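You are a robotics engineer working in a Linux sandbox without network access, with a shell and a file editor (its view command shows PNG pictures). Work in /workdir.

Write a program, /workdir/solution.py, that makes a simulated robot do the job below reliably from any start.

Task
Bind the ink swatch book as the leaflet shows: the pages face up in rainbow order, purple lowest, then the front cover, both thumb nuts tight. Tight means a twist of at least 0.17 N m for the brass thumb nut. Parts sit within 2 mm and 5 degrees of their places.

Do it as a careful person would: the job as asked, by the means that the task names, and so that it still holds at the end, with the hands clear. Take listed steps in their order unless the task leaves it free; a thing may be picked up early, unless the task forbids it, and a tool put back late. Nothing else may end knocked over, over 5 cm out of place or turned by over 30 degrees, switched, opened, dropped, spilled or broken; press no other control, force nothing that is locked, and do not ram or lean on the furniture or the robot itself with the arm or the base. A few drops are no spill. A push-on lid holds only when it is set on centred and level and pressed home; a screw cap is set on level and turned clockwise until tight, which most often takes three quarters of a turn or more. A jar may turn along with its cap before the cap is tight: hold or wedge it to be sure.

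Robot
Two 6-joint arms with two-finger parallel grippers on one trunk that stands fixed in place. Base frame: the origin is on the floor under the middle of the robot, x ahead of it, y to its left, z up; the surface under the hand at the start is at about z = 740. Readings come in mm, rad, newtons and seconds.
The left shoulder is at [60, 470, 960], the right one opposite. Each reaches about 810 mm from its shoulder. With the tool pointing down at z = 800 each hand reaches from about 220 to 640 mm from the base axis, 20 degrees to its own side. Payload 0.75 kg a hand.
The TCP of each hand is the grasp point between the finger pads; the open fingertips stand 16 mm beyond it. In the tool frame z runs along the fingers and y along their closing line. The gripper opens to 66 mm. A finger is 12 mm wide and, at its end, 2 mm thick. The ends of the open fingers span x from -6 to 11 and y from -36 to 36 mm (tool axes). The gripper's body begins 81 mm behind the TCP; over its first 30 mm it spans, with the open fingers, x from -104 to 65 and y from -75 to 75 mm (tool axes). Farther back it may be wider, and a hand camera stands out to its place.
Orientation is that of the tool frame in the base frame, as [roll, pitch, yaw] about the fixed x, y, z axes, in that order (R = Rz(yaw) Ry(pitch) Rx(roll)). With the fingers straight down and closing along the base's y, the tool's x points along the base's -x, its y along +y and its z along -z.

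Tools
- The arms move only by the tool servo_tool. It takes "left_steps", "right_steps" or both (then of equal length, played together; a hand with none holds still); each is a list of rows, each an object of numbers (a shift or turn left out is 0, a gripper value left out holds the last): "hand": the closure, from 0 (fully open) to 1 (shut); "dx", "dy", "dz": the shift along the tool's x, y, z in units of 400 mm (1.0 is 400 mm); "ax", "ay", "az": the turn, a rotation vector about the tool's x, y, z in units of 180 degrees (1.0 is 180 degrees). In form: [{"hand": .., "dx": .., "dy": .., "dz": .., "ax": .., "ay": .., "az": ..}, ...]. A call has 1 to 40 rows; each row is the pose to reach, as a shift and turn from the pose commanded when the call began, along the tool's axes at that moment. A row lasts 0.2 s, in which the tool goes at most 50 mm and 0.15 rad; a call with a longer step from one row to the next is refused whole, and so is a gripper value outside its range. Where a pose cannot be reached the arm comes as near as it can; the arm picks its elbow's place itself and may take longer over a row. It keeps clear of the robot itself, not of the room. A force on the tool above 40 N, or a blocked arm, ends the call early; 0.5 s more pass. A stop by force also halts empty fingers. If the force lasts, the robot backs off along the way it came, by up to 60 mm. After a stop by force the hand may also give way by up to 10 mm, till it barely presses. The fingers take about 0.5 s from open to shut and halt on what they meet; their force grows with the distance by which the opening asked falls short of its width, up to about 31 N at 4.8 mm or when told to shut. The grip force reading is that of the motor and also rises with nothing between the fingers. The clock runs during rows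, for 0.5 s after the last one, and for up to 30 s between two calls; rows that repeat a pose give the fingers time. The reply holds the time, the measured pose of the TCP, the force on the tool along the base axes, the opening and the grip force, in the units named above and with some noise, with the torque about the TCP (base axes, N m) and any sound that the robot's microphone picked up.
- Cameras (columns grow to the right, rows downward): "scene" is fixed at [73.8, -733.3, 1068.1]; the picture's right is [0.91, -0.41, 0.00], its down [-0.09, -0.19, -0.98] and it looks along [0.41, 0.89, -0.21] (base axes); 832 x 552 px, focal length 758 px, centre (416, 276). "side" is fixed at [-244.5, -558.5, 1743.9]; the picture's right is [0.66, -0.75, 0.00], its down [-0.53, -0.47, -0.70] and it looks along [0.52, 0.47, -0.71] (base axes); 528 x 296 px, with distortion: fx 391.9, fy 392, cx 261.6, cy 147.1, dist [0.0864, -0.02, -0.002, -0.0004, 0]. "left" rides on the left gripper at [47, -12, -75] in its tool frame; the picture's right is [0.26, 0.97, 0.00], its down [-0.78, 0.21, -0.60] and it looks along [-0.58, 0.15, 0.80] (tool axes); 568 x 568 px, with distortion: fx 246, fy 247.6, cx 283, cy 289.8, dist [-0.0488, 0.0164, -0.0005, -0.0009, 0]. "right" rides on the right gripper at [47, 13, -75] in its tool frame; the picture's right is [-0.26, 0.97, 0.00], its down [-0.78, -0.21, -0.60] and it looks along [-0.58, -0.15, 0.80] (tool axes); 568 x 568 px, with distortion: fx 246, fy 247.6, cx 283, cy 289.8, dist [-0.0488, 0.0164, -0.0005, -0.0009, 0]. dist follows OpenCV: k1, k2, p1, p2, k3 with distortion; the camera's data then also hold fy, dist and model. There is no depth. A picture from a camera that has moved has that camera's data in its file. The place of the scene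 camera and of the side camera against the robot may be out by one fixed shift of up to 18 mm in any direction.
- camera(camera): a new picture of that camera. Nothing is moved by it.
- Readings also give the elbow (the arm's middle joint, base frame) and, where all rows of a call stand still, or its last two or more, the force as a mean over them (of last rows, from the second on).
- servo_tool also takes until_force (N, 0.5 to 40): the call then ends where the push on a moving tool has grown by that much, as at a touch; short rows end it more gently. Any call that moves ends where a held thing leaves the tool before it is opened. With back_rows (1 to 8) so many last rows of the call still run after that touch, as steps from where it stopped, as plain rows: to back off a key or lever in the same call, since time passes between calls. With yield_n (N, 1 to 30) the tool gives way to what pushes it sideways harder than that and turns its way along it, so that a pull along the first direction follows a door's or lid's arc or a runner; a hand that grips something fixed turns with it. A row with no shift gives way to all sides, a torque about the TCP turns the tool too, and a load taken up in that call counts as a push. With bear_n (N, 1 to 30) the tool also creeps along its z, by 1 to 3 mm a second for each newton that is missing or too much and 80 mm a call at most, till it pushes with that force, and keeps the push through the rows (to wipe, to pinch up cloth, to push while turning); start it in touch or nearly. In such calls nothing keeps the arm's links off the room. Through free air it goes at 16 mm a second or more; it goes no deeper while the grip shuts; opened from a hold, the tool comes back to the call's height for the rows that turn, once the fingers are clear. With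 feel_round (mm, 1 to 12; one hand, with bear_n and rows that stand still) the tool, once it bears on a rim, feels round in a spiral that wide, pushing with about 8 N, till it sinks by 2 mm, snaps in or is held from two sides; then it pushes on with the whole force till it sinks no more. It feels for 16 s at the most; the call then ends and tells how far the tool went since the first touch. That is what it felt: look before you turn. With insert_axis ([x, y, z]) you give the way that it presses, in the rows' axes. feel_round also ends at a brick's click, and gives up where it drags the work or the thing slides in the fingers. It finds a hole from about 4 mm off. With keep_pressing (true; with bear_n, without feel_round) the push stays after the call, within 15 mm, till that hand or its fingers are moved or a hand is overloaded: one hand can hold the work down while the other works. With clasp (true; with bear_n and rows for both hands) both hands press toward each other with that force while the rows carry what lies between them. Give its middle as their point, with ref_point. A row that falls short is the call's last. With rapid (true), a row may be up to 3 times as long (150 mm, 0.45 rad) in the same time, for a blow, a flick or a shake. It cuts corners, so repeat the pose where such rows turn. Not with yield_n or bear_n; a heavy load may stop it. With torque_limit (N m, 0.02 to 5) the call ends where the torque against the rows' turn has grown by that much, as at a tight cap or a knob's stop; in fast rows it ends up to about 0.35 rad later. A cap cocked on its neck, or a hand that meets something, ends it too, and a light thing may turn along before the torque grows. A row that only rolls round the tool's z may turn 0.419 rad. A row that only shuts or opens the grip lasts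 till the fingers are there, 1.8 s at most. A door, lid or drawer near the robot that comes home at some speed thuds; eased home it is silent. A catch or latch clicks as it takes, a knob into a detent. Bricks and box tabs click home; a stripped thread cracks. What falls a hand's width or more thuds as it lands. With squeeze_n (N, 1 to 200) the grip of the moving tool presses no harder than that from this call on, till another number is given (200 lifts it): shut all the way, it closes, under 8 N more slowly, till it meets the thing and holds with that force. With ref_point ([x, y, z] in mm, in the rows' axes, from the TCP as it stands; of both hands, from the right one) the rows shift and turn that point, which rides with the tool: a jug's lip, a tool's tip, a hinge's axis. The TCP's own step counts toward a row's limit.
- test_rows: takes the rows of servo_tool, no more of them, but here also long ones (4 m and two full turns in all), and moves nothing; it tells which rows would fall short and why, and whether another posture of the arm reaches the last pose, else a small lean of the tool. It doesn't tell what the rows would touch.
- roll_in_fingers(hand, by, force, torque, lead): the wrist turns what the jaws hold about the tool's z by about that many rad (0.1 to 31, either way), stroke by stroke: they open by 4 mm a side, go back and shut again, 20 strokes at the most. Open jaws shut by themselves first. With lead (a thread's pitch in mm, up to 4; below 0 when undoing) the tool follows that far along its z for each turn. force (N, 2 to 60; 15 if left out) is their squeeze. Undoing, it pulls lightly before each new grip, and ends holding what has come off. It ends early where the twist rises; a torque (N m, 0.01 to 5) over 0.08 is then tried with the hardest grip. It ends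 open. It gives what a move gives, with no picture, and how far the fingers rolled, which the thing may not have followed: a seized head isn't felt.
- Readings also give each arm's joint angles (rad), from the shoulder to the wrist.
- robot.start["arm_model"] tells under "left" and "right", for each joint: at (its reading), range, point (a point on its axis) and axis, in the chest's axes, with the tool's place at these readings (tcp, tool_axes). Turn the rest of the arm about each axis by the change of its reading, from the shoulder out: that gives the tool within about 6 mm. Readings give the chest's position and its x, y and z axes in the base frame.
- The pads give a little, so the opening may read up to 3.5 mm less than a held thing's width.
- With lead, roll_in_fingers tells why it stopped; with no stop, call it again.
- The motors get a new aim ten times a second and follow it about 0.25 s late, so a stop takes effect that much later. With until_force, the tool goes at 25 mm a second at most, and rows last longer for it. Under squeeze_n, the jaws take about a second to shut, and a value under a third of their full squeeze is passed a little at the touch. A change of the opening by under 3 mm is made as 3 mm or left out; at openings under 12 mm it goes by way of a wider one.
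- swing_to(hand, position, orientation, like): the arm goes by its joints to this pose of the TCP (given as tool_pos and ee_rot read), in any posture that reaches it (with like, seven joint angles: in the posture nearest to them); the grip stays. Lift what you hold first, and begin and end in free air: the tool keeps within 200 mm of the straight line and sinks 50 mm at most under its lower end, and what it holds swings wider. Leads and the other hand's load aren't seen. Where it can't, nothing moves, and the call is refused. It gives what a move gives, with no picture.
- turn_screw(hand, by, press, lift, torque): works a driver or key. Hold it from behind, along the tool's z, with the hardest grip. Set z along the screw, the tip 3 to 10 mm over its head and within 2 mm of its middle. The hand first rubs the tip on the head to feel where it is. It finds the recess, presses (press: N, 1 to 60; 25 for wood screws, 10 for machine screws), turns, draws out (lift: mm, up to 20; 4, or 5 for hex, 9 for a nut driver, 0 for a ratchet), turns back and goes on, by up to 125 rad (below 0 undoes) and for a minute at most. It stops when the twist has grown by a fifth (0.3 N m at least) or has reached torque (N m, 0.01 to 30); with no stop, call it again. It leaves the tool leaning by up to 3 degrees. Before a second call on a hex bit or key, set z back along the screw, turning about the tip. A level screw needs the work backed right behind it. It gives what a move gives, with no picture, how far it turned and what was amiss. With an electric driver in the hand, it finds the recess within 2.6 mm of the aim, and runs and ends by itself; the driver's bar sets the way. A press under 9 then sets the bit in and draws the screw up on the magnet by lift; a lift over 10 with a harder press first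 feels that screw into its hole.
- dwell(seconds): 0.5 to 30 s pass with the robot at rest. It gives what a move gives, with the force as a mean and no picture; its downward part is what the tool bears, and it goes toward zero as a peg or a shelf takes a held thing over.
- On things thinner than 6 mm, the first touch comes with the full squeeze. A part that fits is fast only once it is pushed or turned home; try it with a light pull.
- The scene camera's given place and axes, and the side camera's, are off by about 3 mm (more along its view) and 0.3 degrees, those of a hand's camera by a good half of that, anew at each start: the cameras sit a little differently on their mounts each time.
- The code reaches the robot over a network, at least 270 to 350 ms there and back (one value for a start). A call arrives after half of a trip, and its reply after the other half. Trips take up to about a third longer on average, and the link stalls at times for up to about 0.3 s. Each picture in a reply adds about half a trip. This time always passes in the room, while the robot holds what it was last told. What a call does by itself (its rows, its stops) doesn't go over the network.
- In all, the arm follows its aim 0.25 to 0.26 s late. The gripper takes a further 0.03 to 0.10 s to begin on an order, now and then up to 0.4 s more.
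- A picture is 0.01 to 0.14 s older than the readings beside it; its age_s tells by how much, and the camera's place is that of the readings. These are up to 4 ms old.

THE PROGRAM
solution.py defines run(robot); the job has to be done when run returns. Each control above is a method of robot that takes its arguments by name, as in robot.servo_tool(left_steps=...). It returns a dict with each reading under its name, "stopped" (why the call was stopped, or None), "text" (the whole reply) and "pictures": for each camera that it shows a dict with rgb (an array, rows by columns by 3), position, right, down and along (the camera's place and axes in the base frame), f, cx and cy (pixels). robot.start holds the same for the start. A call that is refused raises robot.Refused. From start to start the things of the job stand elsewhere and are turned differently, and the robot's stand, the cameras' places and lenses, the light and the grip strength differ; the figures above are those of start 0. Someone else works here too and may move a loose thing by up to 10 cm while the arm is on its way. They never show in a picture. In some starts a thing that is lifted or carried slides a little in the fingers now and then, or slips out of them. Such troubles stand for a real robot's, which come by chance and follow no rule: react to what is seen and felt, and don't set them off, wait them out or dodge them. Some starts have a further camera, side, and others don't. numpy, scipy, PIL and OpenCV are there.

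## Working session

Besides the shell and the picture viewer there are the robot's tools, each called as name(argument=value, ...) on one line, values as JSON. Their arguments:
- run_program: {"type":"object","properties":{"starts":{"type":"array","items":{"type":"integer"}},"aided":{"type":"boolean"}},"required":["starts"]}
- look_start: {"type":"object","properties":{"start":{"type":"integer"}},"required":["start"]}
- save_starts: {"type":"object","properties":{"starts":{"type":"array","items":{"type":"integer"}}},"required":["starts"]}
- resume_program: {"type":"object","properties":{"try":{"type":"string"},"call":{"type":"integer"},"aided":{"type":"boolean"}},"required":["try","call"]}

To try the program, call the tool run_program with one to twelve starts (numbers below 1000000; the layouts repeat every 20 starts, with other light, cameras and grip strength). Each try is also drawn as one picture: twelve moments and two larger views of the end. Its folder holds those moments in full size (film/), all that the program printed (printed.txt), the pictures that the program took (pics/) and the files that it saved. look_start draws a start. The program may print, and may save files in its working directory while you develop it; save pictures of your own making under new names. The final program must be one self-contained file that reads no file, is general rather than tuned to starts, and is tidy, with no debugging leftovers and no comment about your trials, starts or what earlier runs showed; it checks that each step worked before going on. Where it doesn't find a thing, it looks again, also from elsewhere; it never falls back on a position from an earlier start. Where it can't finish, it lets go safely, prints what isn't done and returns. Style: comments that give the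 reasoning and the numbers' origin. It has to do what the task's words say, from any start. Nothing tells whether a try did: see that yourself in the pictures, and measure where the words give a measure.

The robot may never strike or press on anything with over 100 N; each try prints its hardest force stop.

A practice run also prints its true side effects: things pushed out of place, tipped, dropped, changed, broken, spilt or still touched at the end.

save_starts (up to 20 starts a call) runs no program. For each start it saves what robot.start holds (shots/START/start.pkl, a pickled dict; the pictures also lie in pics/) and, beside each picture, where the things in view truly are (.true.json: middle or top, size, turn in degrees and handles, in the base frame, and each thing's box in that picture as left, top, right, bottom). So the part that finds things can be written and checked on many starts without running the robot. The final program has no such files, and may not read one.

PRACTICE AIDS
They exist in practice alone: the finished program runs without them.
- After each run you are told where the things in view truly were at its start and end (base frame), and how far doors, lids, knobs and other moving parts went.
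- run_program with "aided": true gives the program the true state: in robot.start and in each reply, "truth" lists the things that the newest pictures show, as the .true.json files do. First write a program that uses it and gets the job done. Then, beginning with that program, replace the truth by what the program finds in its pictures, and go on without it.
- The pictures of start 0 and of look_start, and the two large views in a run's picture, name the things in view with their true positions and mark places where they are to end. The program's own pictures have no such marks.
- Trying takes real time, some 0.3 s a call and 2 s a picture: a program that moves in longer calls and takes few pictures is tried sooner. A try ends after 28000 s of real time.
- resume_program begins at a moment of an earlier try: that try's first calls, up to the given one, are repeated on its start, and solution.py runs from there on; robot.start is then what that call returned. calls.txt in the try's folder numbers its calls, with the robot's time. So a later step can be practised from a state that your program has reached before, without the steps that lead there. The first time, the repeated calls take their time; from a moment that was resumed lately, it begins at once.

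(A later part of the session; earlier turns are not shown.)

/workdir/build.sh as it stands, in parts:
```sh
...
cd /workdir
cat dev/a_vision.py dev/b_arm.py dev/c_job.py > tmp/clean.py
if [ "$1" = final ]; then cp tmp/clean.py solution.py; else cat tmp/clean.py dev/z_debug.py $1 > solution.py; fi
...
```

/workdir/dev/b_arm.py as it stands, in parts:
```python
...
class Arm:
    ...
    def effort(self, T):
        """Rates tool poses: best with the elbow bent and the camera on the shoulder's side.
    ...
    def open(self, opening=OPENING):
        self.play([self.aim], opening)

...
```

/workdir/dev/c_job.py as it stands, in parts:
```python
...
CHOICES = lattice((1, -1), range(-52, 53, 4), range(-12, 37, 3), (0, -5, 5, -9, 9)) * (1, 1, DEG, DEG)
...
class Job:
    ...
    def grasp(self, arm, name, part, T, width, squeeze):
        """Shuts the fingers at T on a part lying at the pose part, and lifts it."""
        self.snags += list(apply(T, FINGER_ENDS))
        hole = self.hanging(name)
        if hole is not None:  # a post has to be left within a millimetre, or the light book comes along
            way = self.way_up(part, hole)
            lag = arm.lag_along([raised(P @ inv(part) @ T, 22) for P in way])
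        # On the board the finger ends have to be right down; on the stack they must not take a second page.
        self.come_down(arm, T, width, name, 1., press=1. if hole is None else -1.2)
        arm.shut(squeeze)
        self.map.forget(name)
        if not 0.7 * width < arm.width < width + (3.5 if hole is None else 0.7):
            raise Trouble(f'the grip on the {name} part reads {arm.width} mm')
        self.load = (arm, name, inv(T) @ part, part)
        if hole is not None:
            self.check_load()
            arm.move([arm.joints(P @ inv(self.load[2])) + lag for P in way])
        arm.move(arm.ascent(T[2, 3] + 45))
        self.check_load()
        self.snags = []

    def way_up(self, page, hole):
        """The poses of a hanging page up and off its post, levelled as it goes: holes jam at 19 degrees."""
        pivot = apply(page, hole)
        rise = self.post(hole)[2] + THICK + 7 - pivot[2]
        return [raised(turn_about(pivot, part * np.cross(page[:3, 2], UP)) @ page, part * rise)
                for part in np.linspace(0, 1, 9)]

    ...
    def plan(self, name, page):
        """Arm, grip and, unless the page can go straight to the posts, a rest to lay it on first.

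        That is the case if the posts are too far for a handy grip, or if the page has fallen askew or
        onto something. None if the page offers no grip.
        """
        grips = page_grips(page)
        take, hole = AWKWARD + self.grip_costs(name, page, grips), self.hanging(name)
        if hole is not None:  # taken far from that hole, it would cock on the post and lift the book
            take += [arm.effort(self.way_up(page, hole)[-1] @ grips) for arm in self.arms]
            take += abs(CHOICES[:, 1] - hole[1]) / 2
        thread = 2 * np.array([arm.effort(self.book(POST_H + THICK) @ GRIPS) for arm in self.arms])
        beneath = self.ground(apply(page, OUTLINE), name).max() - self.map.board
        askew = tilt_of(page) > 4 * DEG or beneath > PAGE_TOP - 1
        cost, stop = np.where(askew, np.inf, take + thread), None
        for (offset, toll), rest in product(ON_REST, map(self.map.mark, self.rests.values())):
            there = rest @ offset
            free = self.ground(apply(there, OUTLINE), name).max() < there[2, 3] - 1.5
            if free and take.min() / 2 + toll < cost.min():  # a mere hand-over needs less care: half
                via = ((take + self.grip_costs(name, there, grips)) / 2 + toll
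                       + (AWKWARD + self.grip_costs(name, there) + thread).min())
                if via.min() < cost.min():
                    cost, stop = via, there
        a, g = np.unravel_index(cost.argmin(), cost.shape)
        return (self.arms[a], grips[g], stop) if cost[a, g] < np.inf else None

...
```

```bash
cd /workdir && for s in 0 17 7; do echo == $s; n=$(grep -n "SABOTAGE" runs/044_start$s/dbg.txt | tail -1 | cut -d: -f1); tail -n +$n runs/044_start$s/dbg.txt | cut -c1-200 | sed -n 14,42p; done
```

```text
== 0
[  81.8]    #41 picture left
[  81.8]     saw purple(0.95,[-0.9  3.   1.7]) cover(0.87,[-0.5 -0.2  0.2]) orange(0.98,[-1.8  2.3  3.2]) | marks 9
[  81.8]   plan left [ 1. 40. 24.  9.] relay [ 421.5  -140.43  764.03] yaw 20.5 tilt [0. 0.]
[  89.4]   approach left [426.09  83.89 806.59] x 1 miss [-2.35 -0.45  5.73 -0.43 -0.04 -0.14] lag [ -1.46  15.64 -10.82  -5.95  -4.14   3.11] #43 F [-3.4, 1.3, 0.3] M [-0.04, 0.03, -0.08] w 66.0 g 0.
[  90.7]    #45 picture left
[  90.7]     saw purple(0.93,[-1.7  2.5 -0. ]) | marks 9
[  90.7]   GRASP purple hanging [14. 40.  0.]
[  94.1]   lag_along [  2.73 -22.78  -6.    -5.27   1.64   5.07] dq [  86.5   -46.16 -201.36 -564.56  168.17  621.12] miss [ 3.24 -2.8   3.27  0.11 -0.49 -0.08] #46 F [2.2, -2.1, -0.5] M [-0.01, 0.09,
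[ 107.7]   approach left [423.67  86.01 794.39] x 4 miss [-0.8  -0.29  0.3   0.07 -0.08 -0.14] lag [-2.84 10.56 -2.95 -2.67 -4.66 -0.67] #50 F [-2.1, 1.4, 0.8] M [0.04, 0.05, -0.07] w 66.0 g 0.1
[ 109.1]   lower 5.3 went [ 0.56 -0.21 -6.26  0.04  0.1   0.08] #51 F [-2.6, 1.4, 1.2] M [-0.02, 0.07, -0.04] w 66.0 g 0.0
[ 115.1]   shut went [10.26  2.    3.38 -0.58 -0.71  1.45] #52 F [4.8, 0.5, 4.3] M [-0.01, 0.02, 0.06] w 19.2 g 9.9
[ 115.1] RECOVER <run_path>.Trouble: the grip on the purple part reads 19.2 mm
[ 117.6]   open went [ 0.79  0.39  0.1  -0.06 -0.01  0.23] #53 F [0.4, 0.8, 0.3] M [-0.05, 0.04, -0.01] w 66.0 g 0.0
[ 117.6] BIND purple False book [423.58  38.33 765.67] yaw 0.5 tilt [0. 0.]
[ 123.9]    #56 picture left
[ 123.9]     saw purple(0.96,[-0.8  2.3  2.2]) cover(0.84,[-0.5  0.1  0.6]) orange(0.98,[-0.6  1.4  2.2]) | marks 10
[ 123.9]   plan left [ 1. 40. 24.  9.] relay [ 421.15 -139.98  763.51] yaw 20.6 tilt [0. 0.]
[ 131.8]   approach left [424.16  83.63 806.05] x 1 miss [-0.69  0.26  0.5  -0.25 -0.19 -0.09] lag [-2.71 11.42 -4.84 -5.72 -4.29  3.42] #58 F [-1.5, 1.7, 1.0] M [0.01, 0.09, -0.06] w 66.0 g 0.0
[ 133.1]    #60 picture left
[ 133.1]     saw purple(0.90,[-2.   2.6 -0.2]) | marks 10
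[ 133.1]   GRASP purple hanging [14. 40.  0.]
[ 136.5]   lag_along [  4.69 -25.62  -9.14 -12.78   1.69  12.73] dq [  82.33  -45.37 -205.49 -584.53  177.28  646.21] miss [ 1.91 -1.01  1.77  0.03 -0.09 -0.07] #61 F [-0.6, 0.8, -2.2] M [-0.04, -0.09
[ 139.3]   approach left [420.97  86.79 794.17] x 1 miss [-0.27 -0.05  0.82  0.15  0.04  0.01] lag [-3.02 12.18 -4.77 -3.74 -4.34  0.99] #62 F [-1.7, 1.4, 1.0] M [0.0, 0.09, -0.05] w 66.0 g 0.0
[ 140.7]   lower 5.8 went [ 0.36  0.11 -6.54  0.11  0.03 -0.07] #63 F [-1.8, 1.6, 1.2] M [0.0, 0.05, -0.06] w 66.0 g 0.0
[ 146.8]   shut went [12.04  2.56  3.63 -0.76 -0.53  1.68] #64 F [4.4, 1.2, 4.2] M [-0.05, -0.03, 0.12] w 15.1 g 9.8
[ 146.8] RECOVER <run_path>.Trouble: the grip on the purple part reads 15.1 mm
[ 148.6]   open went [ 0.1  -0.    0.2  -0.01  0.04  0.08] #65 F [0.5, 0.8, 0.6] M [0.0, 0.09, -0.06] w 66.0 g 0.0
[ 148.6] BIND purple False book [423.05  38.7  765.22] yaw 0.6 tilt [0. 0.]
[ 154.9]    #68 picture left
== 17
[ 473.5]    #236 picture left
[ 473.5]     saw cover(0.90,[0.  0.  0.7]) orange(1.00,[ 0.6 -0.5 -0.4]) green(0.93,[-1.3 -0.6  5. ]) | marks 17
[ 473.5]   plan left [  1. -40.   3.  -5.] relay [462.51 226.16 763.74] yaw 17.7 tilt [0. 0.]
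[ 481.5]   approach left [371.86  -7.74 808.43] x 1 miss [-0.02 -0.59 -2.01  0.41  0.12 -0.3 ] lag [-2.35  9.55 14.03 -1.64 -8.07 -0.85] #238 F [0.7, -0.8, 1.4] M [0.08, 0.09, 0.02] w 65.9 g 0.1
[ 482.8]    #240 picture left
[ 482.8]     saw cover(0.96,[ 0.3 -0.3 -0.2]) orange(1.00,[-0.4 -0.1  0.7]) green(0.94,[-2.8  1.7  6.7]) | marks 18
[ 482.8]   GRASP green hanging [ 14. -40.   0.]
[ 486.5]   lag_along [ -5.21  15.83 -13.4    3.4    8.5   -6.13] dq [-129.38  118.02 -291.13  379.19  287.55 -161.54] miss [ -2.38   4.77 -18.26   1.2    1.54  -0.15] #241 F [-5.4, 5.9, -0.5] M [-0.07
[ 489.6]   approach left [371.76  -8.16 797.06] x 1 miss [-0.31 -0.59  1.14  0.02 -0.03 -0.18] lag [-2.71  9.55 15.19 -1.47 -9.2  -0.2 ] #242 F [1.0, -2.6, 0.5] M [0.08, 0.06, -0.02] w 65.9 g 0.0
[ 491.3]   lower 6.1 went [ 0.66  0.23 -6.18  0.   -0.01  0.03] #243 F [0.4, -2.2, 0.7] M [0.09, 0.05, 0.01] w 65.9 g 0.1
[ 497.9]   shut went [-2.5   0.57 -3.46  0.36  0.38 -0.21] #244 F [-2.2, 1.6, 7.0] M [-0.01, 0.28, -0.09] w 44.6 g 9.7
[ 499.3]    #246 picture left
[ 499.3] RECOVER <run_path>.Trouble: the green part cannot be made out in the fingers
[ 508.4]   approach left [371.76  -8.16 807.09] x 1 miss [-0.78 -1.53 -0.93  0.15 -0.11 -0.19] lag [ -4.75   5.52  21.21   0.22 -11.91  -0.44] #249 F [0.2, -1.1, 0.9] M [0.05, 0.03, 0.03] w 44.5 g 9.8
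[ 512.1]   approach left [371.76  -8.16 795.87] x 1 miss [-0.63  1.57  1.31 -0.08 -0.17 -0.25] lag [-4.85 13.27  8.42  1.52 -5.14  0.94] #250 F [0.1, -1.4, 3.9] M [0.07, 0.02, 0.0] w 44.5 g 9.5
[ 515.0]   lower 6.3 went [ 0.99 -1.15 -4.8  -0.26 -0.21  0.14] #252 F [0.1, -2.2, 10.4] M [0.07, 0.36, 0.0] w 44.5 g 9.4
[ 516.2]   open went [ 5.67  2.17  1.45 -0.15 -0.53  0.79] #253 F [-0.6, 4.9, 6.9] M [-0.1, 0.08, 0.0] w 65.4 g 0.0
[ 516.2]    #254 picture scene
[ 516.2] BOOK [368.0, 35.0, 782.0] -92.0 2 [762.0, 802.0]
[ 516.2] left [-1.26 -0.39  0.47  3.01  0.52 -0.38] [ 0.29  2.45 -1.19] [ 0.09 -0.31  0.02 -0.11 -0.1   0.  ]
[ 516.2] right [ 0.12  0.64 -0.89  0.49 -0.36  1.17] [-0.29 -2.45  1.15] [-0.31 -0.25  0.02  0.05 -0.01  0.  ]
[ 516.2] rests {'purple': [374.6, -153.1, 763.4], 'cover': [463.3, 37.2, 763.8], 'yellow': [282.4, 226.1, 763.5], 'red': [369.9, 226.3, 763.4], 'green': [285.6, -153.0, 763.6], 'orange': [460.4, -152.
[ 516.2] real 488.1906657218933 calls 254
== 7
[ 451.2]    #237 picture left
[ 451.2]     saw green(0.83,[-1.5 -0.5  4.3]) cover(0.85,[-0.5 -0.1  1.4]) | marks 15
[ 451.2]   plan left [  1. -40.  27.  -5.] relay [606.31 278.57 767.94] yaw -0.0 tilt [0. 0.]
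[ 458.7]   approach left [519.69  49.21 820.6 ] x 1 miss [ 0.41 -1.03  0.33 -0.13  0.27 -0.04] lag [ -2.4    3.34  18.53  -1.03 -11.23  -4.54] #239 F [1.2, -1.1, 0.9] M [0.02, 0.07, 0.01] w 66.0 g 0.0
[ 459.9]    #241 picture left
[ 459.9]     saw green(0.94,[ -1.  -10.2  -2.3]) | marks 16
[ 459.9]   GRASP green hanging [ 14. -40.   0.]
[ 463.4]   lag_along [ -0.57 -40.34  12.64  -1.21  -5.99  -0.52] dq [ -72.14 -180.48  317.54  275.79 -243.45 -204.32] miss [  0.49   5.12 -12.19   0.09   0.54   0.23] #242 F [5.4, -4.3, 0.3] M [0.06, 
[ 469.6]   approach left [519.94  48.71 803.55] x 2 miss [ 0.29  1.03 -0.57  0.13  0.01 -0.19] lag [ -3.66   0.07  24.04  -0.83 -12.62  -4.25] #244 F [1.7, -1.4, -0.2] M [0.03, 0.02, -0.02] w 66.0 g 0
[ 471.0]   lower 4.4 went [ 0.13 -0.21 -3.8  -0.    0.   -0.  ] #245 F [0.2, -0.7, 0.3] M [0.02, 0.06, -0.04] w 66.0 g 0.1
[ 474.1]   shut went [-0.49  1.48 -3.48  0.06  0.5   0.23] #246 F [0.3, -0.2, 2.7] M [0.08, 0.13, 0.0] w 46.6 g 8.4
[ 475.3]    #248 picture left
[ 475.3]     saw  | marks 16
[ 475.3]   held [523.62  86.47 796.52] yaw -7.2 tilt [  9.92 -14.79] slip [ -0.7   -0.94   3.8   -3.41 -14.7    0.72]
[ 478.8]    #249 servo_tool ['stopped in row 4 (left hand): the held thing left the tool; the commanded pose is now the measured one']
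[ 478.8] RECOVER <run_path>.Trouble: the left arm stopped: stopped in row 4 (left hand): the held thing left the tool; the commanded pose is now the measured one
[ 482.9]   open went [-0.1 -0.  -0.2 -0.   0.  -0. ] #251 F [3.5, -2.2, 0.3] M [0.02, 0.03, -0.03] w 66.0 g 0.0
[ 482.9] BIND green False book [519.83  86.43 770.33] yaw 0.5 tilt [0. 0.]
[ 488.4]    #254 picture left
[ 488.4]     saw cover(0.99,[-5.1  3.   1.4]) | marks 16
[ 492.3]    #257 picture left
[ 492.3]     saw green(0.89,[-0.4  0.5  0.6]) cover(0.89,[-4.2  3.   0.7]) | marks 17
[ 492.3]   no plan [461.93  80.62 771.6 ] yaw 11.8 tilt [ -3.7  -19.46]
[ 496.4]    #260 picture left
[ 496.4]     saw green(0.89,[-0.8  1.3 -0. ]) orange(0.95,[-0. -0.  0.]) | marks 19
[ 496.4]   no plan [461.88  80.17 771.7 ] yaw 11.8 tilt [ -4.51 -18.41]
[ 496.4] SHOVE green [461.88  80.17 771.7 ] yaw 11.8 tilt [ -4.51 -18.41]
[ 505.6]   shut went [ 0.63 -1.51 -3.9  -0.11 -0.    0.05] #262 F [2.5, -3.1, 1.1] M [0.04, 0.07, -0.04] w 0.0 g 0.1
[ 508.1]   approach left [474.92   3.12 810.74] x 1 miss [ 1.2   1.4   3.62 -0.05 -0.48  0.01] lag [-2.54 11.19 11.7   2.99 -6.31 -2.57] #263 F [2.1, -0.8, 1.4] M [0.06, 0.05, 0.02] w 0.0 g 0.0
```

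```bash
cd /workdir && python3 - <<'E'
p='dev/c_job.py'; s=open(p).read()
old=s[s.index("        if hole is not None:  # taken far from that hole"):s.index("        thread = 2 * np.array")]
new='''        if hole is not None:
            # Taken far from that hole it would cock on the post; a slanted grip would pass over one edge.
            take += abs(CHOICES[:, 1] - hole[1]) / 4 + 100 * abs(CHOICES[:, 3])
            take += [arm.effort(self.way_up(page, hole)[-1] @ grips) for arm in self.arms]
'''
s=s.replace(old,new)
open(p,'w').write(s)
E
sed -i 's/cases = .*/cases = [[(7, 0), (-15, 1), (30, 0), (9, 1)], [(-25, 1), (-12, 0), (14, 1), (8, 0)], [(25, 1), (-20, 0), (12, 1), (-9, 0)], [(15, 1), (-10, 0), (-16, 1), (30, 0)]][seed]/' dev/x11.py; ./build.sh dev/x11.py
```

```text
1738 solution.py
```

run_program(starts=[17,0,2,7], aided=true)

```text
start 17: the program ran to its end; ended at 128 s after 62 calls; force stops 0; side effects: none; picture: runs/045_start17/film.png
truly, at the start (base frame, mm): purple swatch page middle [366.0, -155.0, 761.0], turned -90.0 degrees; blue swatch page middle [454.0, 225.0, 761.0], turned -90.0 degrees; green swatch page middle [278.0, -155.0, 761.0], turned -90.0 degrees; yellow swatch page middle [278.0, 225.0, 761.0], turned -90.0 degrees; orange swatch page middle [454.0, -155.0, 761.0], turned -90.0 degrees; red swatch page middle [366.0, 225.0, 761.0], turned -90.0 degrees; front cover middle [462.0, 35.0, 761.0], turned -90.0 degrees; brass thumb nut middle [282.0, 75.0, 757.0], turned -90.0 degrees; brass thumb nut middle [282.0, -5.0, 757.0], turned -90.0 degrees; back cover with posts middle [370.0, 35.0, 780.0], turned -90.0 degrees; swatch book board middle [370.0, 35.0, 753.0], turned -90.0 degrees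; leaflet middle [625.0, -95.0, 873.0], turned -88.0 degrees; leaf-stamped t-shirt middle [398.0, -406.0, 770.0], its own corners (two of the hem, then the upper outer ends) [[417.0, -358.0, 742.0], [412.0, -423.0, 741.0], [415.0, -490.0, 741.0], [359.0, -344.0, 741.0]], the middle of its top edge [387.0, -459.0, 767.0], 21% lying open
truly, at the end (base frame, mm): purple swatch page middle [367.0, -157.0, 761.0], turned -90.0 degrees; blue swatch page middle [454.0, 225.0, 761.0], turned -90.0 degrees; green swatch page middle [278.0, -155.0, 761.0], turned -90.0 degrees; yellow swatch page middle [278.0, 225.0, 761.0], turned -90.0 degrees; orange swatch page middle [454.0, -155.0, 761.0], turned -90.0 degrees; red swatch page middle [366.0, 225.0, 761.0], turned -90.0 degrees; front cover middle [462.0, 35.0, 761.0], turned -90.0 degrees; brass thumb nut middle [282.0, 75.0, 757.0], turned -90.0 degrees; brass thumb nut middle [282.0, -5.0, 757.0], turned -90.0 degrees; leaf-stamped t-shirt middle [398.0, -406.0, 770.0], its own corners (two of the hem, then the upper outer ends) [[417.0, -358.0, 742.0], [412.0, -423.0, 741.0], [415.0, -490.0, 741.0], [359.0, -344.0, 741.0]], the middle of its top edge [387.0, -459.0, 767.0], 21% lying open; back cover with posts middle [371.0, 35.0, 782.0], turned -89.0 degrees; swatch book board middle [370.0, 35.0, 753.0], turned -90.0 degrees; leaflet middle [625.0, -95.0, 873.0], turned -88.0 degrees
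Trying again: sabotage
book displaced

start 0: the program ran to its end; ended at 223 s after 119 calls; force stops 0; side effects: none; picture: runs/045_start0/film.png
truly, at the start (base frame, mm): purple swatch page middle [416.0, -155.0, 761.0], turned -90.0 degrees; blue swatch page middle [504.0, 225.0, 761.0], turned -90.0 degrees; green swatch page middle [328.0, -155.0, 761.0], turned -90.0 degrees; yellow swatch page middle [328.0, 225.0, 761.0], turned -90.0 degrees; orange swatch page middle [504.0, -155.0, 761.0], turned -90.0 degrees; red swatch page middle [416.0, 225.0, 761.0], turned -90.0 degrees; front cover middle [512.0, 35.0, 761.0], turned -90.0 degrees; brass thumb nut middle [332.0, 75.0, 757.0], turned -90.0 degrees; brass thumb nut middle [332.0, -5.0, 757.0], turned -90.0 degrees; back cover with posts middle [420.0, 35.0, 780.0], turned -90.0 degrees; leaf-stamped t-shirt middle [448.0, -406.0, 770.0], its own corners (two of the hem, then the upper outer ends) [[467.0, -358.0, 742.0], [462.0, -423.0, 741.0], [465.0, -490.0, 741.0], [409.0, -344.0, 741.0]], the middle of its top edge [437.0, -459.0, 767.0], 21% lying open; swatch book board middle [420.0, 35.0, 753.0], turned -90.0 degrees; leaflet middle [696.0, -10.0, 873.0], turned -90.0 degrees
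truly, at the end (base frame, mm): purple swatch page middle [420.0, 33.0, 785.0], turned -89.0 degrees; blue swatch page middle [504.0, 225.0, 761.0], turned -90.0 degrees; green swatch page middle [328.0, -155.0, 761.0], turned -90.0 degrees; yellow swatch page middle [328.0, 225.0, 761.0], turned -90.0 degrees; orange swatch page middle [504.0, -155.0, 761.0], turned -90.0 degrees; red swatch page middle [416.0, 225.0, 761.0], turned -90.0 degrees; front cover middle [512.0, 35.0, 761.0], turned -90.0 degrees; brass thumb nut middle [332.0, 75.0, 757.0], turned -90.0 degrees; brass thumb nut middle [332.0, -5.0, 757.0], turned -90.0 degrees; back cover with posts middle [420.0, 35.0, 780.0], turned -90.0 degrees; swatch book board middle [420.0, 35.0, 753.0], turned -90.0 degrees; leaf-stamped t-shirt middle [448.0, -406.0, 770.0], its own corners (two of the hem, then the upper outer ends) [[467.0, -358.0, 742.0], [462.0, -423.0, 741.0], [465.0, -490.0, 741.0], [409.0, -344.0, 741.0]], the middle of its top edge [437.0, -459.0, 767.0], 21% lying open; leaflet middle [696.0, -10.0, 873.0], turned -90.0 degrees; folded yellow t-shirt middle [400.0, -715.0, 771.0], turned -89.0 degrees; folded yellow t-shirt middle [410.0, -711.0, 750.0], turned -91.0 degrees
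Trying again: sabotage
Trying again: the purple page can be neither taken nor pushed
Trying again: the purple page can be neither taken nor pushed
Trying again: the purple page can be neither taken nor pushed
Trying again: the purple page can be neither taken nor pushed
Trying again: the purple page can be neither taken nor pushed
Trying again: the purple page can be neither taken nor pushed
Trying again: the purple page can be neither taken nor pushed
Trying again: the purple page can be neither taken nor pushed
Trying again: the purple page can be neither taken nor pushed
Trying again: the purple page can be neither taken nor pushed
Trying again: the purple page can be neither taken nor pushed
gave up it failed again and again

start 2: the program ran to its end; ended at 777 s after 396 calls; force stops 0; side effects: none; picture: runs/045_start2/film.png
truly, at the start (base frame, mm): purple swatch page middle [416.0, -55.0, 761.0], turned -90.0 degrees; blue swatch page middle [504.0, 325.0, 761.0], turned -90.0 degrees; green swatch page middle [328.0, -55.0, 761.0], turned -90.0 degrees; yellow swatch page middle [328.0, 325.0, 761.0], turned -90.0 degrees; orange swatch page middle [504.0, -55.0, 761.0], turned -90.0 degrees; red swatch page middle [416.0, 325.0, 761.0], turned -90.0 degrees; front cover middle [512.0, 135.0, 761.0], turned -90.0 degrees; brass thumb nut middle [332.0, 187.0, 757.0], turned 69.0 degrees; brass thumb nut middle [332.0, 95.0, 757.0], turned -90.0 degrees; back cover with posts middle [420.0, 135.0, 780.0], turned -90.0 degrees; swatch book board middle [420.0, 135.0, 753.0], turned -90.0 degrees; leaflet middle [688.0, 79.0, 873.0], turned -91.0 degrees; leaf-stamped t-shirt middle [448.0, -306.0, 770.0], its own corners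 (two of the hem, then the upper outer ends) [[467.0, -258.0, 742.0], [462.0, -323.0, 741.0], [465.0, -390.0, 741.0], [409.0, -244.0, 741.0]], the middle of its top edge [437.0, -359.0, 767.0], 21% lying open
truly, at the end (base frame, mm): purple swatch page middle [416.0, 135.0, 767.0], turned -90.0 degrees; blue swatch page middle [416.0, 136.0, 770.0], turned -90.0 degrees; green swatch page middle [417.0, 136.0, 773.0], turned -90.0 degrees; yellow swatch page middle [416.0, 136.0, 776.0], turned -90.0 degrees; orange swatch page middle [504.0, -55.0, 761.0], turned -90.0 degrees; red swatch page middle [416.0, 325.0, 761.0], turned -90.0 degrees; front cover middle [512.0, 135.0, 761.0], turned -90.0 degrees; brass thumb nut middle [332.0, 187.0, 757.0], turned 69.0 degrees; brass thumb nut middle [332.0, 95.0, 757.0], turned -90.0 degrees; back cover with posts middle [420.0, 136.0, 780.0], turned -90.0 degrees; swatch book board middle [420.0, 135.0, 753.0], turned -90.0 degrees; leaf-stamped t-shirt middle [448.0, -306.0, 770.0], its own corners (two of the hem, then the upper outer ends) [[467.0, -258.0, 742.0], [462.0, -323.0, 741.0], [465.0, -390.0, 741.0], [409.0, -244.0, 741.0]], the middle of its top edge [437.0, -359.0, 767.0], 21% lying open; leaflet middle [688.0, 79.0, 873.0], turned -91.0 degrees; folded yellow t-shirt middle [400.0, -615.0, 771.0], turned -89.0 degrees; folded yellow t-shirt middle [410.0, -610.0, 750.0], turned -91.0 degrees
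Trying again: sabotage
Done purple
Trying again: sabotage
Done blue
Trying again: sabotage
Trying again: the grip on the green part reads 51.0 mm
Trying again: the grip on the green part reads 51.6 mm
Done green
Trying again: sabotage
Done yellow

start 7: the program ran to its end; ended at 188 s after 90 calls; force stops 0; side effects: sb back is still touched; picture: runs/045_start7/film.png
truly, at the start (base frame, mm): purple swatch page middle [516.0, -105.0, 761.0], turned -90.0 degrees; blue swatch page middle [604.0, 275.0, 761.0], turned -90.0 degrees; green swatch page middle [428.0, -105.0, 761.0], turned -90.0 degrees; yellow swatch page middle [428.0, 275.0, 761.0], turned -90.0 degrees; orange swatch page middle [604.0, -105.0, 761.0], turned -90.0 degrees; red swatch page middle [516.0, 275.0, 761.0], turned -90.0 degrees; front cover middle [612.0, 85.0, 761.0], turned -90.0 degrees; brass thumb nut middle [412.0, 139.0, 757.0], turned 38.0 degrees; brass thumb nut middle [421.0, 57.0, 757.0], turned 71.0 degrees; back cover with posts middle [520.0, 85.0, 780.0], turned -90.0 degrees; swatch book board middle [520.0, 85.0, 753.0], turned -90.0 degrees; leaf-stamped t-shirt middle [548.0, -356.0, 770.0], its own corners (two of the hem, then the upper outer ends) [[567.0, -307.0, 742.0], [562.0, -373.0, 741.0], [565.0, -440.0, 741.0], [509.0, -293.0, 741.0]], the middle of its top edge [537.0, -409.0, 767.0], 21% lying open
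truly, at the end (base frame, mm): purple swatch page middle [508.0, 78.0, 770.0], turned -75.0 degrees; blue swatch page middle [604.0, 275.0, 761.0], turned -90.0 degrees; green swatch page middle [428.0, -105.0, 761.0], turned -90.0 degrees; yellow swatch page middle [428.0, 275.0, 761.0], turned -90.0 degrees; orange swatch page middle [604.0, -105.0, 761.0], turned -90.0 degrees; red swatch page middle [516.0, 275.0, 761.0], turned -90.0 degrees; front cover middle [612.0, 85.0, 761.0], turned -90.0 degrees; brass thumb nut middle [412.0, 139.0, 757.0], turned 38.0 degrees; brass thumb nut middle [421.0, 57.0, 757.0], turned 71.0 degrees; back cover with posts middle [522.0, 85.0, 782.0], turned -90.0 degrees; swatch book board middle [520.0, 85.0, 753.0], turned -90.0 degrees; leaf-stamped t-shirt middle [548.0, -356.0, 770.0], its own corners (two of the hem, then the upper outer ends) [[567.0, -307.0, 742.0], [562.0, -373.0, 741.0], [565.0, -440.0, 741.0], [509.0, -293.0, 741.0]], the middle of its top edge [537.0, -409.0, 767.0], 21% lying open; leaflet middle [795.0, 36.0, 873.0], turned -85.0 degrees; folded yellow t-shirt middle [500.0, -664.0, 771.0], turned -89.0 degrees; folded yellow t-shirt middle [510.0, -660.0, 750.0], turned -91.0 degrees
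Trying again: sabotage
Trying again: the left hand has met something
Trying again: the left hand has met something
Trying again: the left hand has met something
Trying again: the left hand has met something
Trying again: the left hand has met something
Trying again: the left hand has met something
Trying again: the left hand has met something
Trying again: the left hand has met something
Trying again: the left hand has met something
Trying again: the left hand has met something
gave up it failed again and again
```

```bash
cd /workdir; for s in 17 0 2 7; do echo ==== $s; grep  "SABOT\|TRUTH\|BOOK\| plan\|GRASP.*\[ *1\|LIFT\|lag_along\|RECOVER" -A0 runs/045_start$s/dbg.txt | grep -v "^--\|sabotage" | cut -c1-200 | head -26; done; n=$(grep -n "SABOTAGE" runs/045_start7/dbg.txt | tail -1 | cut -d: -f1); tail -n +$n runs/045_start7/dbg.txt | cut -c1-200 | sed -n 14,42p
```

```text
==== 17
[   7.6]   plan right [-1.  0.  6.  0.] relay False
[  53.0] SABOTAGE purple 25 1
[  77.5] TRUTH {'name': 'purple swatch page', 'centre': [351.0, 23.0, 767.0], 'yaw': -65.0, 'tilt': 0, 'foot_top_z': [766.0, 769.0]}
[  88.1]   plan right [ -1. -32.   0.   0.] relay [ 375.55 -154.22  761.69] yaw 0.3 tilt [0. 0.]
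[ 100.5]   GRASP purple hanging [ 14. -40.   0.]
[ 104.0]   lag_along [ -1.17 -38.69   0.72   1.61  -4.54  -2.38] dq [ -0.36 -50.78 -41.34  -0.14  92.12   0.19] miss [-0.3  -2.42 -4.03 -0.77  0.43 -0.09] #48 F [-1.2, -0.8, -1.6] M [0.06, -0.01, 0.01
[ 115.2]   LIFT tip went [ 0.82 -0.62 40.43] q-path [-1.79 38.29  1.13  1.77  1.75 -2.66] #54 F [0.3, 0.1, -1.3] M [0.09, -0.09, -0.04] w 47.7 g 9.7
[ 127.4] BOOK [371.0, 35.0, 782.0] -89.0 2 [762.0, 802.0]
==== 0
[   6.6]   plan right [ -1. -12.  12.   0.] relay False
[  47.1] SABOTAGE purple 7 0
[  72.1] TRUTH {'name': 'purple swatch page', 'centre': [420.0, 33.0, 785.0], 'yaw': -89.0, 'tilt': 47, 'foot_top_z': [761.0, 810.0]}
[ 142.2]   no plan [426.25  35.34 786.05] yaw 2.0 tilt [  0.25 -46.47]
[ 147.4]   no plan [426.18  36.43 788.31] yaw 4.2 tilt [ -0.52 -46.88]
[ 147.4] RECOVER <run_path>.Trouble: the purple page can be neither taken nor pushed
[ 150.8]   no plan [426.18  36.43 788.31] yaw 4.2 tilt [ -0.52 -46.88]
[ 154.9]   no plan [426.57  36.49 788.2 ] yaw 4.3 tilt [ -0.67 -46.89]
[ 154.9] RECOVER <run_path>.Trouble: the purple page can be neither taken nor pushed
[ 158.2]   no plan [426.57  36.49 788.2 ] yaw 4.3 tilt [ -0.67 -46.89]
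[ 162.1]   no plan [426.71  36.34 788.08] yaw 4.3 tilt [ -0.7 -46.9]
[ 162.1] RECOVER <run_path>.Trouble: the purple page can be neither taken nor pushed
[ 165.3]   no plan [426.71  36.34 788.08] yaw 4.3 tilt [ -0.7 -46.9]
[ 169.2]   no plan [426.74  36.39 788.25] yaw 4.3 tilt [ -0.53 -46.99]
[ 169.2] RECOVER <run_path>.Trouble: the purple page can be neither taken nor pushed
[ 172.5]   no plan [426.74  36.39 788.25] yaw 4.3 tilt [ -0.53 -46.99]
[ 176.3]   no plan [426.76  36.34 788.11] yaw 4.3 tilt [ -0.56 -47.03]
[ 176.3] RECOVER <run_path>.Trouble: the purple page can be neither taken nor pushed
[ 179.8]   no plan [426.76  36.34 788.11] yaw 4.3 tilt [ -0.56 -47.03]
[ 183.9]   no plan [427.07  36.29 787.89] yaw 4.2 tilt [ -0.51 -47.07]
[ 183.9] RECOVER <run_path>.Trouble: the purple page can be neither taken nor pushed
[ 187.3]   no plan [427.07  36.29 787.89] yaw 4.2 tilt [ -0.51 -47.07]
[ 191.3]   no plan [427.14  36.25 787.95] yaw 4.3 tilt [ -0.62 -47.01]
[ 191.3] RECOVER <run_path>.Trouble: the purple page can be neither taken nor pushed
[ 194.4]   no plan [427.14  36.25 787.95] yaw 4.3 tilt [ -0.62 -47.01]
[ 198.4]   no plan [427.25  36.22 787.79] yaw 4.5 tilt [ -0.72 -47.  ]
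==== 2
[   7.5]   plan left [ 1. 16. 18.  0.] relay False
[  54.3] SABOTAGE purple -25 1
[  76.1] TRUTH {'name': 'purple swatch page', 'centre': [436.0, 137.0, 788.0], 'yaw': -116.0, 'tilt': 24, 'foot_top_z': [766.0, 810.0]}
[  82.5]   plan left [1. 4. 6. 5.] relay [420.06 -44.34 766.61] yaw 19.3 tilt [0. 0.]
[  91.4]   GRASP purple hanging [ 14. -40.   0.]
[  95.0]   lag_along [ -2.07 -30.54  12.51   8.67  -7.77  -6.56] dq [ -24.04 -276.96  459.87   74.3  -578.11  -56.98] miss [-0.58  5.09 -7.55  0.36  0.47 -0.14] #46 F [3.2, -2.5, -0.9] M [0.08, 0.11, 
[ 106.5]   LIFT tip went [ 0.99 -2.41 21.98] q-path [  2.34  31.24 -13.86  -7.12  12.25   4.62] #52 F [2.9, -3.2, -1.8] M [0.06, 0.06, 0.01] w 44.4 g 9.6
[ 122.3] BOOK [419.0, 136.0, 780.0] -90.0 0 [762.0, 799.0]
[ 126.3]   plan left [ 1.  8. 12.  0.] relay False
[ 213.5] BOOK [420.0, 136.0, 780.0] -90.0 0 [762.0, 799.0]
[ 213.5]   plan left [1. 0. 0. 0.] relay False
[ 246.1] SABOTAGE blue -12 0
[ 267.1] TRUTH {'name': 'blue swatch page', 'centre': [408.0, 141.0, 770.0], 'yaw': -102.0, 'tilt': 0, 'foot_top_z': [769.0, 772.0]}
[ 273.1]   plan left [ 1. 40.  0.  0.] relay [515.   324.38 766.92] yaw -0.6 tilt [0. 0.]
[ 282.0]   GRASP blue hanging [14. 40.  0.]
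[ 285.6]   lag_along [ -1.45 -31.96  -4.81   3.87   4.23  -2.38] dq [ -0.6  -64.33 -28.6   -0.51  92.93   0.39] miss [-0.11  1.24 -2.79  0.46  0.47  0.05] #140 F [0.0, -0.2, -1.9] M [-0.07, -0.07, 0.0
[ 296.4]   LIFT tip went [-0.36  1.19 38.45] q-path [ -0.57  27.18  11.13  -2.88 -11.96  -1.04] #146 F [1.2, -0.7, -2.7] M [-0.05, -0.08, 0.02] w 47.6 g 11.2
[ 310.8] BOOK [420.0, 135.0, 780.0] -90.0 0 [762.0, 799.0]
[ 314.6]   plan left [1. 0. 0. 0.] relay False
[ 380.9] BOOK [420.0, 136.0, 780.0] -90.0 0 [762.0, 799.0]
[ 380.9]   plan left [ 1. 12.  3.  0.] relay False
[ 411.0] SABOTAGE green 14 1
[ 431.8] TRUTH {'name': 'green swatch page', 'centre': [408.0, 129.0, 773.0], 'yaw': -75.0, 'tilt': 0, 'foot_top_z': [772.0, 775.0]}
[ 437.2]   plan left [  1. -40.   0.   0.] relay [512.94 326.08 767.55] yaw -0.7 tilt [0. 0.]
[ 445.5]   GRASP green hanging [ 14. -40.   0.]
[ 449.1]   lag_along [ -4.22 -32.3   -7.18  11.06   6.19  -6.15] dq [ -0.49 -48.57 -31.87  -0.26  80.44   0.23] miss [-0.44  1.18 -4.35  0.45  0.34  0.04] #227 F [0.1, -0.7, -2.0] M [-0.03, -0.03, 0.0
==== 7
[   6.7]   plan right [-1. -4.  9.  0.] relay [512.25 -88.83 762.7 ] yaw 21.9 tilt [0. 0.]
[  40.4] BOOK [520.0, 85.0, 780.0] -90.0 0 [762.0, 799.0]
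[  44.1]   plan left [ 1. 36. 33.  0.] relay False
[  91.1] SABOTAGE purple 15 1
[ 107.8] TRUTH {'name': 'purple swatch page', 'centre': [507.0, 79.0, 767.0], 'yaw': -74.0, 'tilt': 0, 'foot_top_z': [766.0, 769.0]}
[ 113.7]   plan left [ 1. 40. 30.  0.] relay [515.46 -92.98 765.34] yaw 20.2 tilt [0. 0.]
[ 120.9] RECOVER <run_path>.Trouble: the left hand has met something
[ 121.9]   plan left [ 1. 40. 30.  0.] relay [515.46 -92.98 765.34] yaw 20.2 tilt [0. 0.]
[ 128.3] RECOVER <run_path>.Trouble: the left hand has met something
[ 129.3]   plan left [ 1. 40. 30.  0.] relay [515.46 -92.98 765.34] yaw 20.2 tilt [0. 0.]
[ 135.7] RECOVER <run_path>.Trouble: the left hand has met something
[ 136.7]   plan left [ 1. 40. 30.  0.] relay [515.46 -92.98 765.34] yaw 20.2 tilt [0. 0.]
[ 142.8] RECOVER <run_path>.Trouble: the left hand has met something
[ 143.8]   plan left [ 1. 40. 30.  0.] relay [515.46 -92.98 765.34] yaw 20.2 tilt [0. 0.]
[ 150.3] RECOVER <run_path>.Trouble: the left hand has met something
[ 151.2]   plan left [ 1. 40. 30.  0.] relay [515.46 -92.98 765.34] yaw 20.2 tilt [0. 0.]
[ 157.3] RECOVER <run_path>.Trouble: the left hand has met something
[ 158.3]   plan left [ 1. 40. 30.  0.] relay [515.46 -92.98 765.34] yaw 20.2 tilt [0. 0.]
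[ 164.5] RECOVER <run_path>.Trouble: the left hand has met something
[ 165.5]   plan left [ 1. 40. 30.  0.] relay [515.46 -92.98 765.34] yaw 20.2 tilt [0. 0.]
[ 171.6] RECOVER <run_path>.Trouble: the left hand has met something
[ 172.6]   plan left [ 1. 40. 30.  0.] relay [515.46 -92.98 765.34] yaw 20.2 tilt [0. 0.]
[ 178.8] RECOVER <run_path>.Trouble: the left hand has met something
[ 179.8]   plan left [ 1. 40. 30.  0.] relay [515.46 -92.98 765.34] yaw 20.2 tilt [0. 0.]
[ 186.0] RECOVER <run_path>.Trouble: the left hand has met something
[ 187.0] RECOVER <run_path>.Trouble: it failed again and again
[ 113.7]    #59 picture left
[ 113.7]     saw purple(0.93,[-0.  -0.   0.2]) cover(0.83,[-0.4  0.5  0.9]) | marks 9
[ 113.7]   plan left [ 1. 40. 30.  0.] relay [515.46 -92.98 765.34] yaw 20.2 tilt [0. 0.]
[ 120.9] RECOVER <run_path>.Trouble: the left hand has met something
[ 121.9]   open went [ 0.1   0.    0.    0.01 -0.05 -0.2 ] #62 F [-3.3, 2.6, 10.6] M [0.1, -0.2, 0.09] w 65.5 g 0.1
[ 121.9] CHECKPOINT 62
[ 121.9] BIND purple [510.38  80.88 771.2 ] yaw 15.8 tilt [0. 0.] book [519.06  86.39 767.36] yaw 0.1 tilt [0. 0.]
[ 121.9]   plan left [ 1. 40. 30.  0.] relay [515.46 -92.98 765.34] yaw 20.2 tilt [0. 0.]
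[ 128.3] RECOVER <run_path>.Trouble: the left hand has met something
[ 129.3]   open went [-0.   -0.02 -0.1  -0.08 -0.17 -0.14] #65 F [-1.4, 2.2, 10.1] M [0.08, -0.23, 0.05] w 65.5 g 0.1
[ 129.3] CHECKPOINT 65
[ 129.3] BIND purple [510.38  80.88 771.2 ] yaw 15.8 tilt [0. 0.] book [519.06  86.39 767.36] yaw 0.1 tilt [0. 0.]
[ 129.3]   plan left [ 1. 40. 30.  0.] relay [515.46 -92.98 765.34] yaw 20.2 tilt [0. 0.]
[ 135.7] RECOVER <run_path>.Trouble: the left hand has met something
[ 136.7]   open went [ 0.1   0.1  -0.1   0.01 -0.05 -0.14] #68 F [-3.9, 3.8, 10.9] M [0.1, -0.22, 0.1] w 65.5 g 0.1
[ 136.7] CHECKPOINT 68
[ 136.7] BIND purple [510.38  80.88 771.2 ] yaw 15.8 tilt [0. 0.] book [519.06  86.39 767.36] yaw 0.1 tilt [0. 0.]
[ 136.7]   plan left [ 1. 40. 30.  0.] relay [515.46 -92.98 765.34] yaw 20.2 tilt [0. 0.]
[ 142.8] RECOVER <run_path>.Trouble: the left hand has met something
[ 143.8]   open went [ 0.1   0.09 -0.2   0.04 -0.14 -0.08] #71 F [-2.5, 2.9, 11.8] M [0.09, -0.3, 0.07] w 65.5 g 0.0
[ 143.8] CHECKPOINT 71
[ 143.8] BIND purple [510.38  80.88 771.2 ] yaw 15.8 tilt [0. 0.] book [519.06  86.39 767.36] yaw 0.1 tilt [0. 0.]
[ 143.8]   plan left [ 1. 40. 30.  0.] relay [515.46 -92.98 765.34] yaw 20.2 tilt [0. 0.]
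[ 150.3] RECOVER <run_path>.Trouble: the left hand has met something
[ 151.2]   open went [ 0.1  -0.   -0.1   0.02 -0.09 -0.11] #74 F [-2.4, 3.6, 11.4] M [0.08, -0.25, 0.1] w 65.5 g 0.1
[ 151.2] CHECKPOINT 74
[ 151.2] BIND purple [510.38  80.88 771.2 ] yaw 15.8 tilt [0. 0.] book [519.06  86.39 767.36] yaw 0.1 tilt [0. 0.]
[ 151.2]   plan left [ 1. 40. 30.  0.] relay [515.46 -92.98 765.34] yaw 20.2 tilt [0. 0.]
[ 157.3] RECOVER <run_path>.Trouble: the left hand has met something
```

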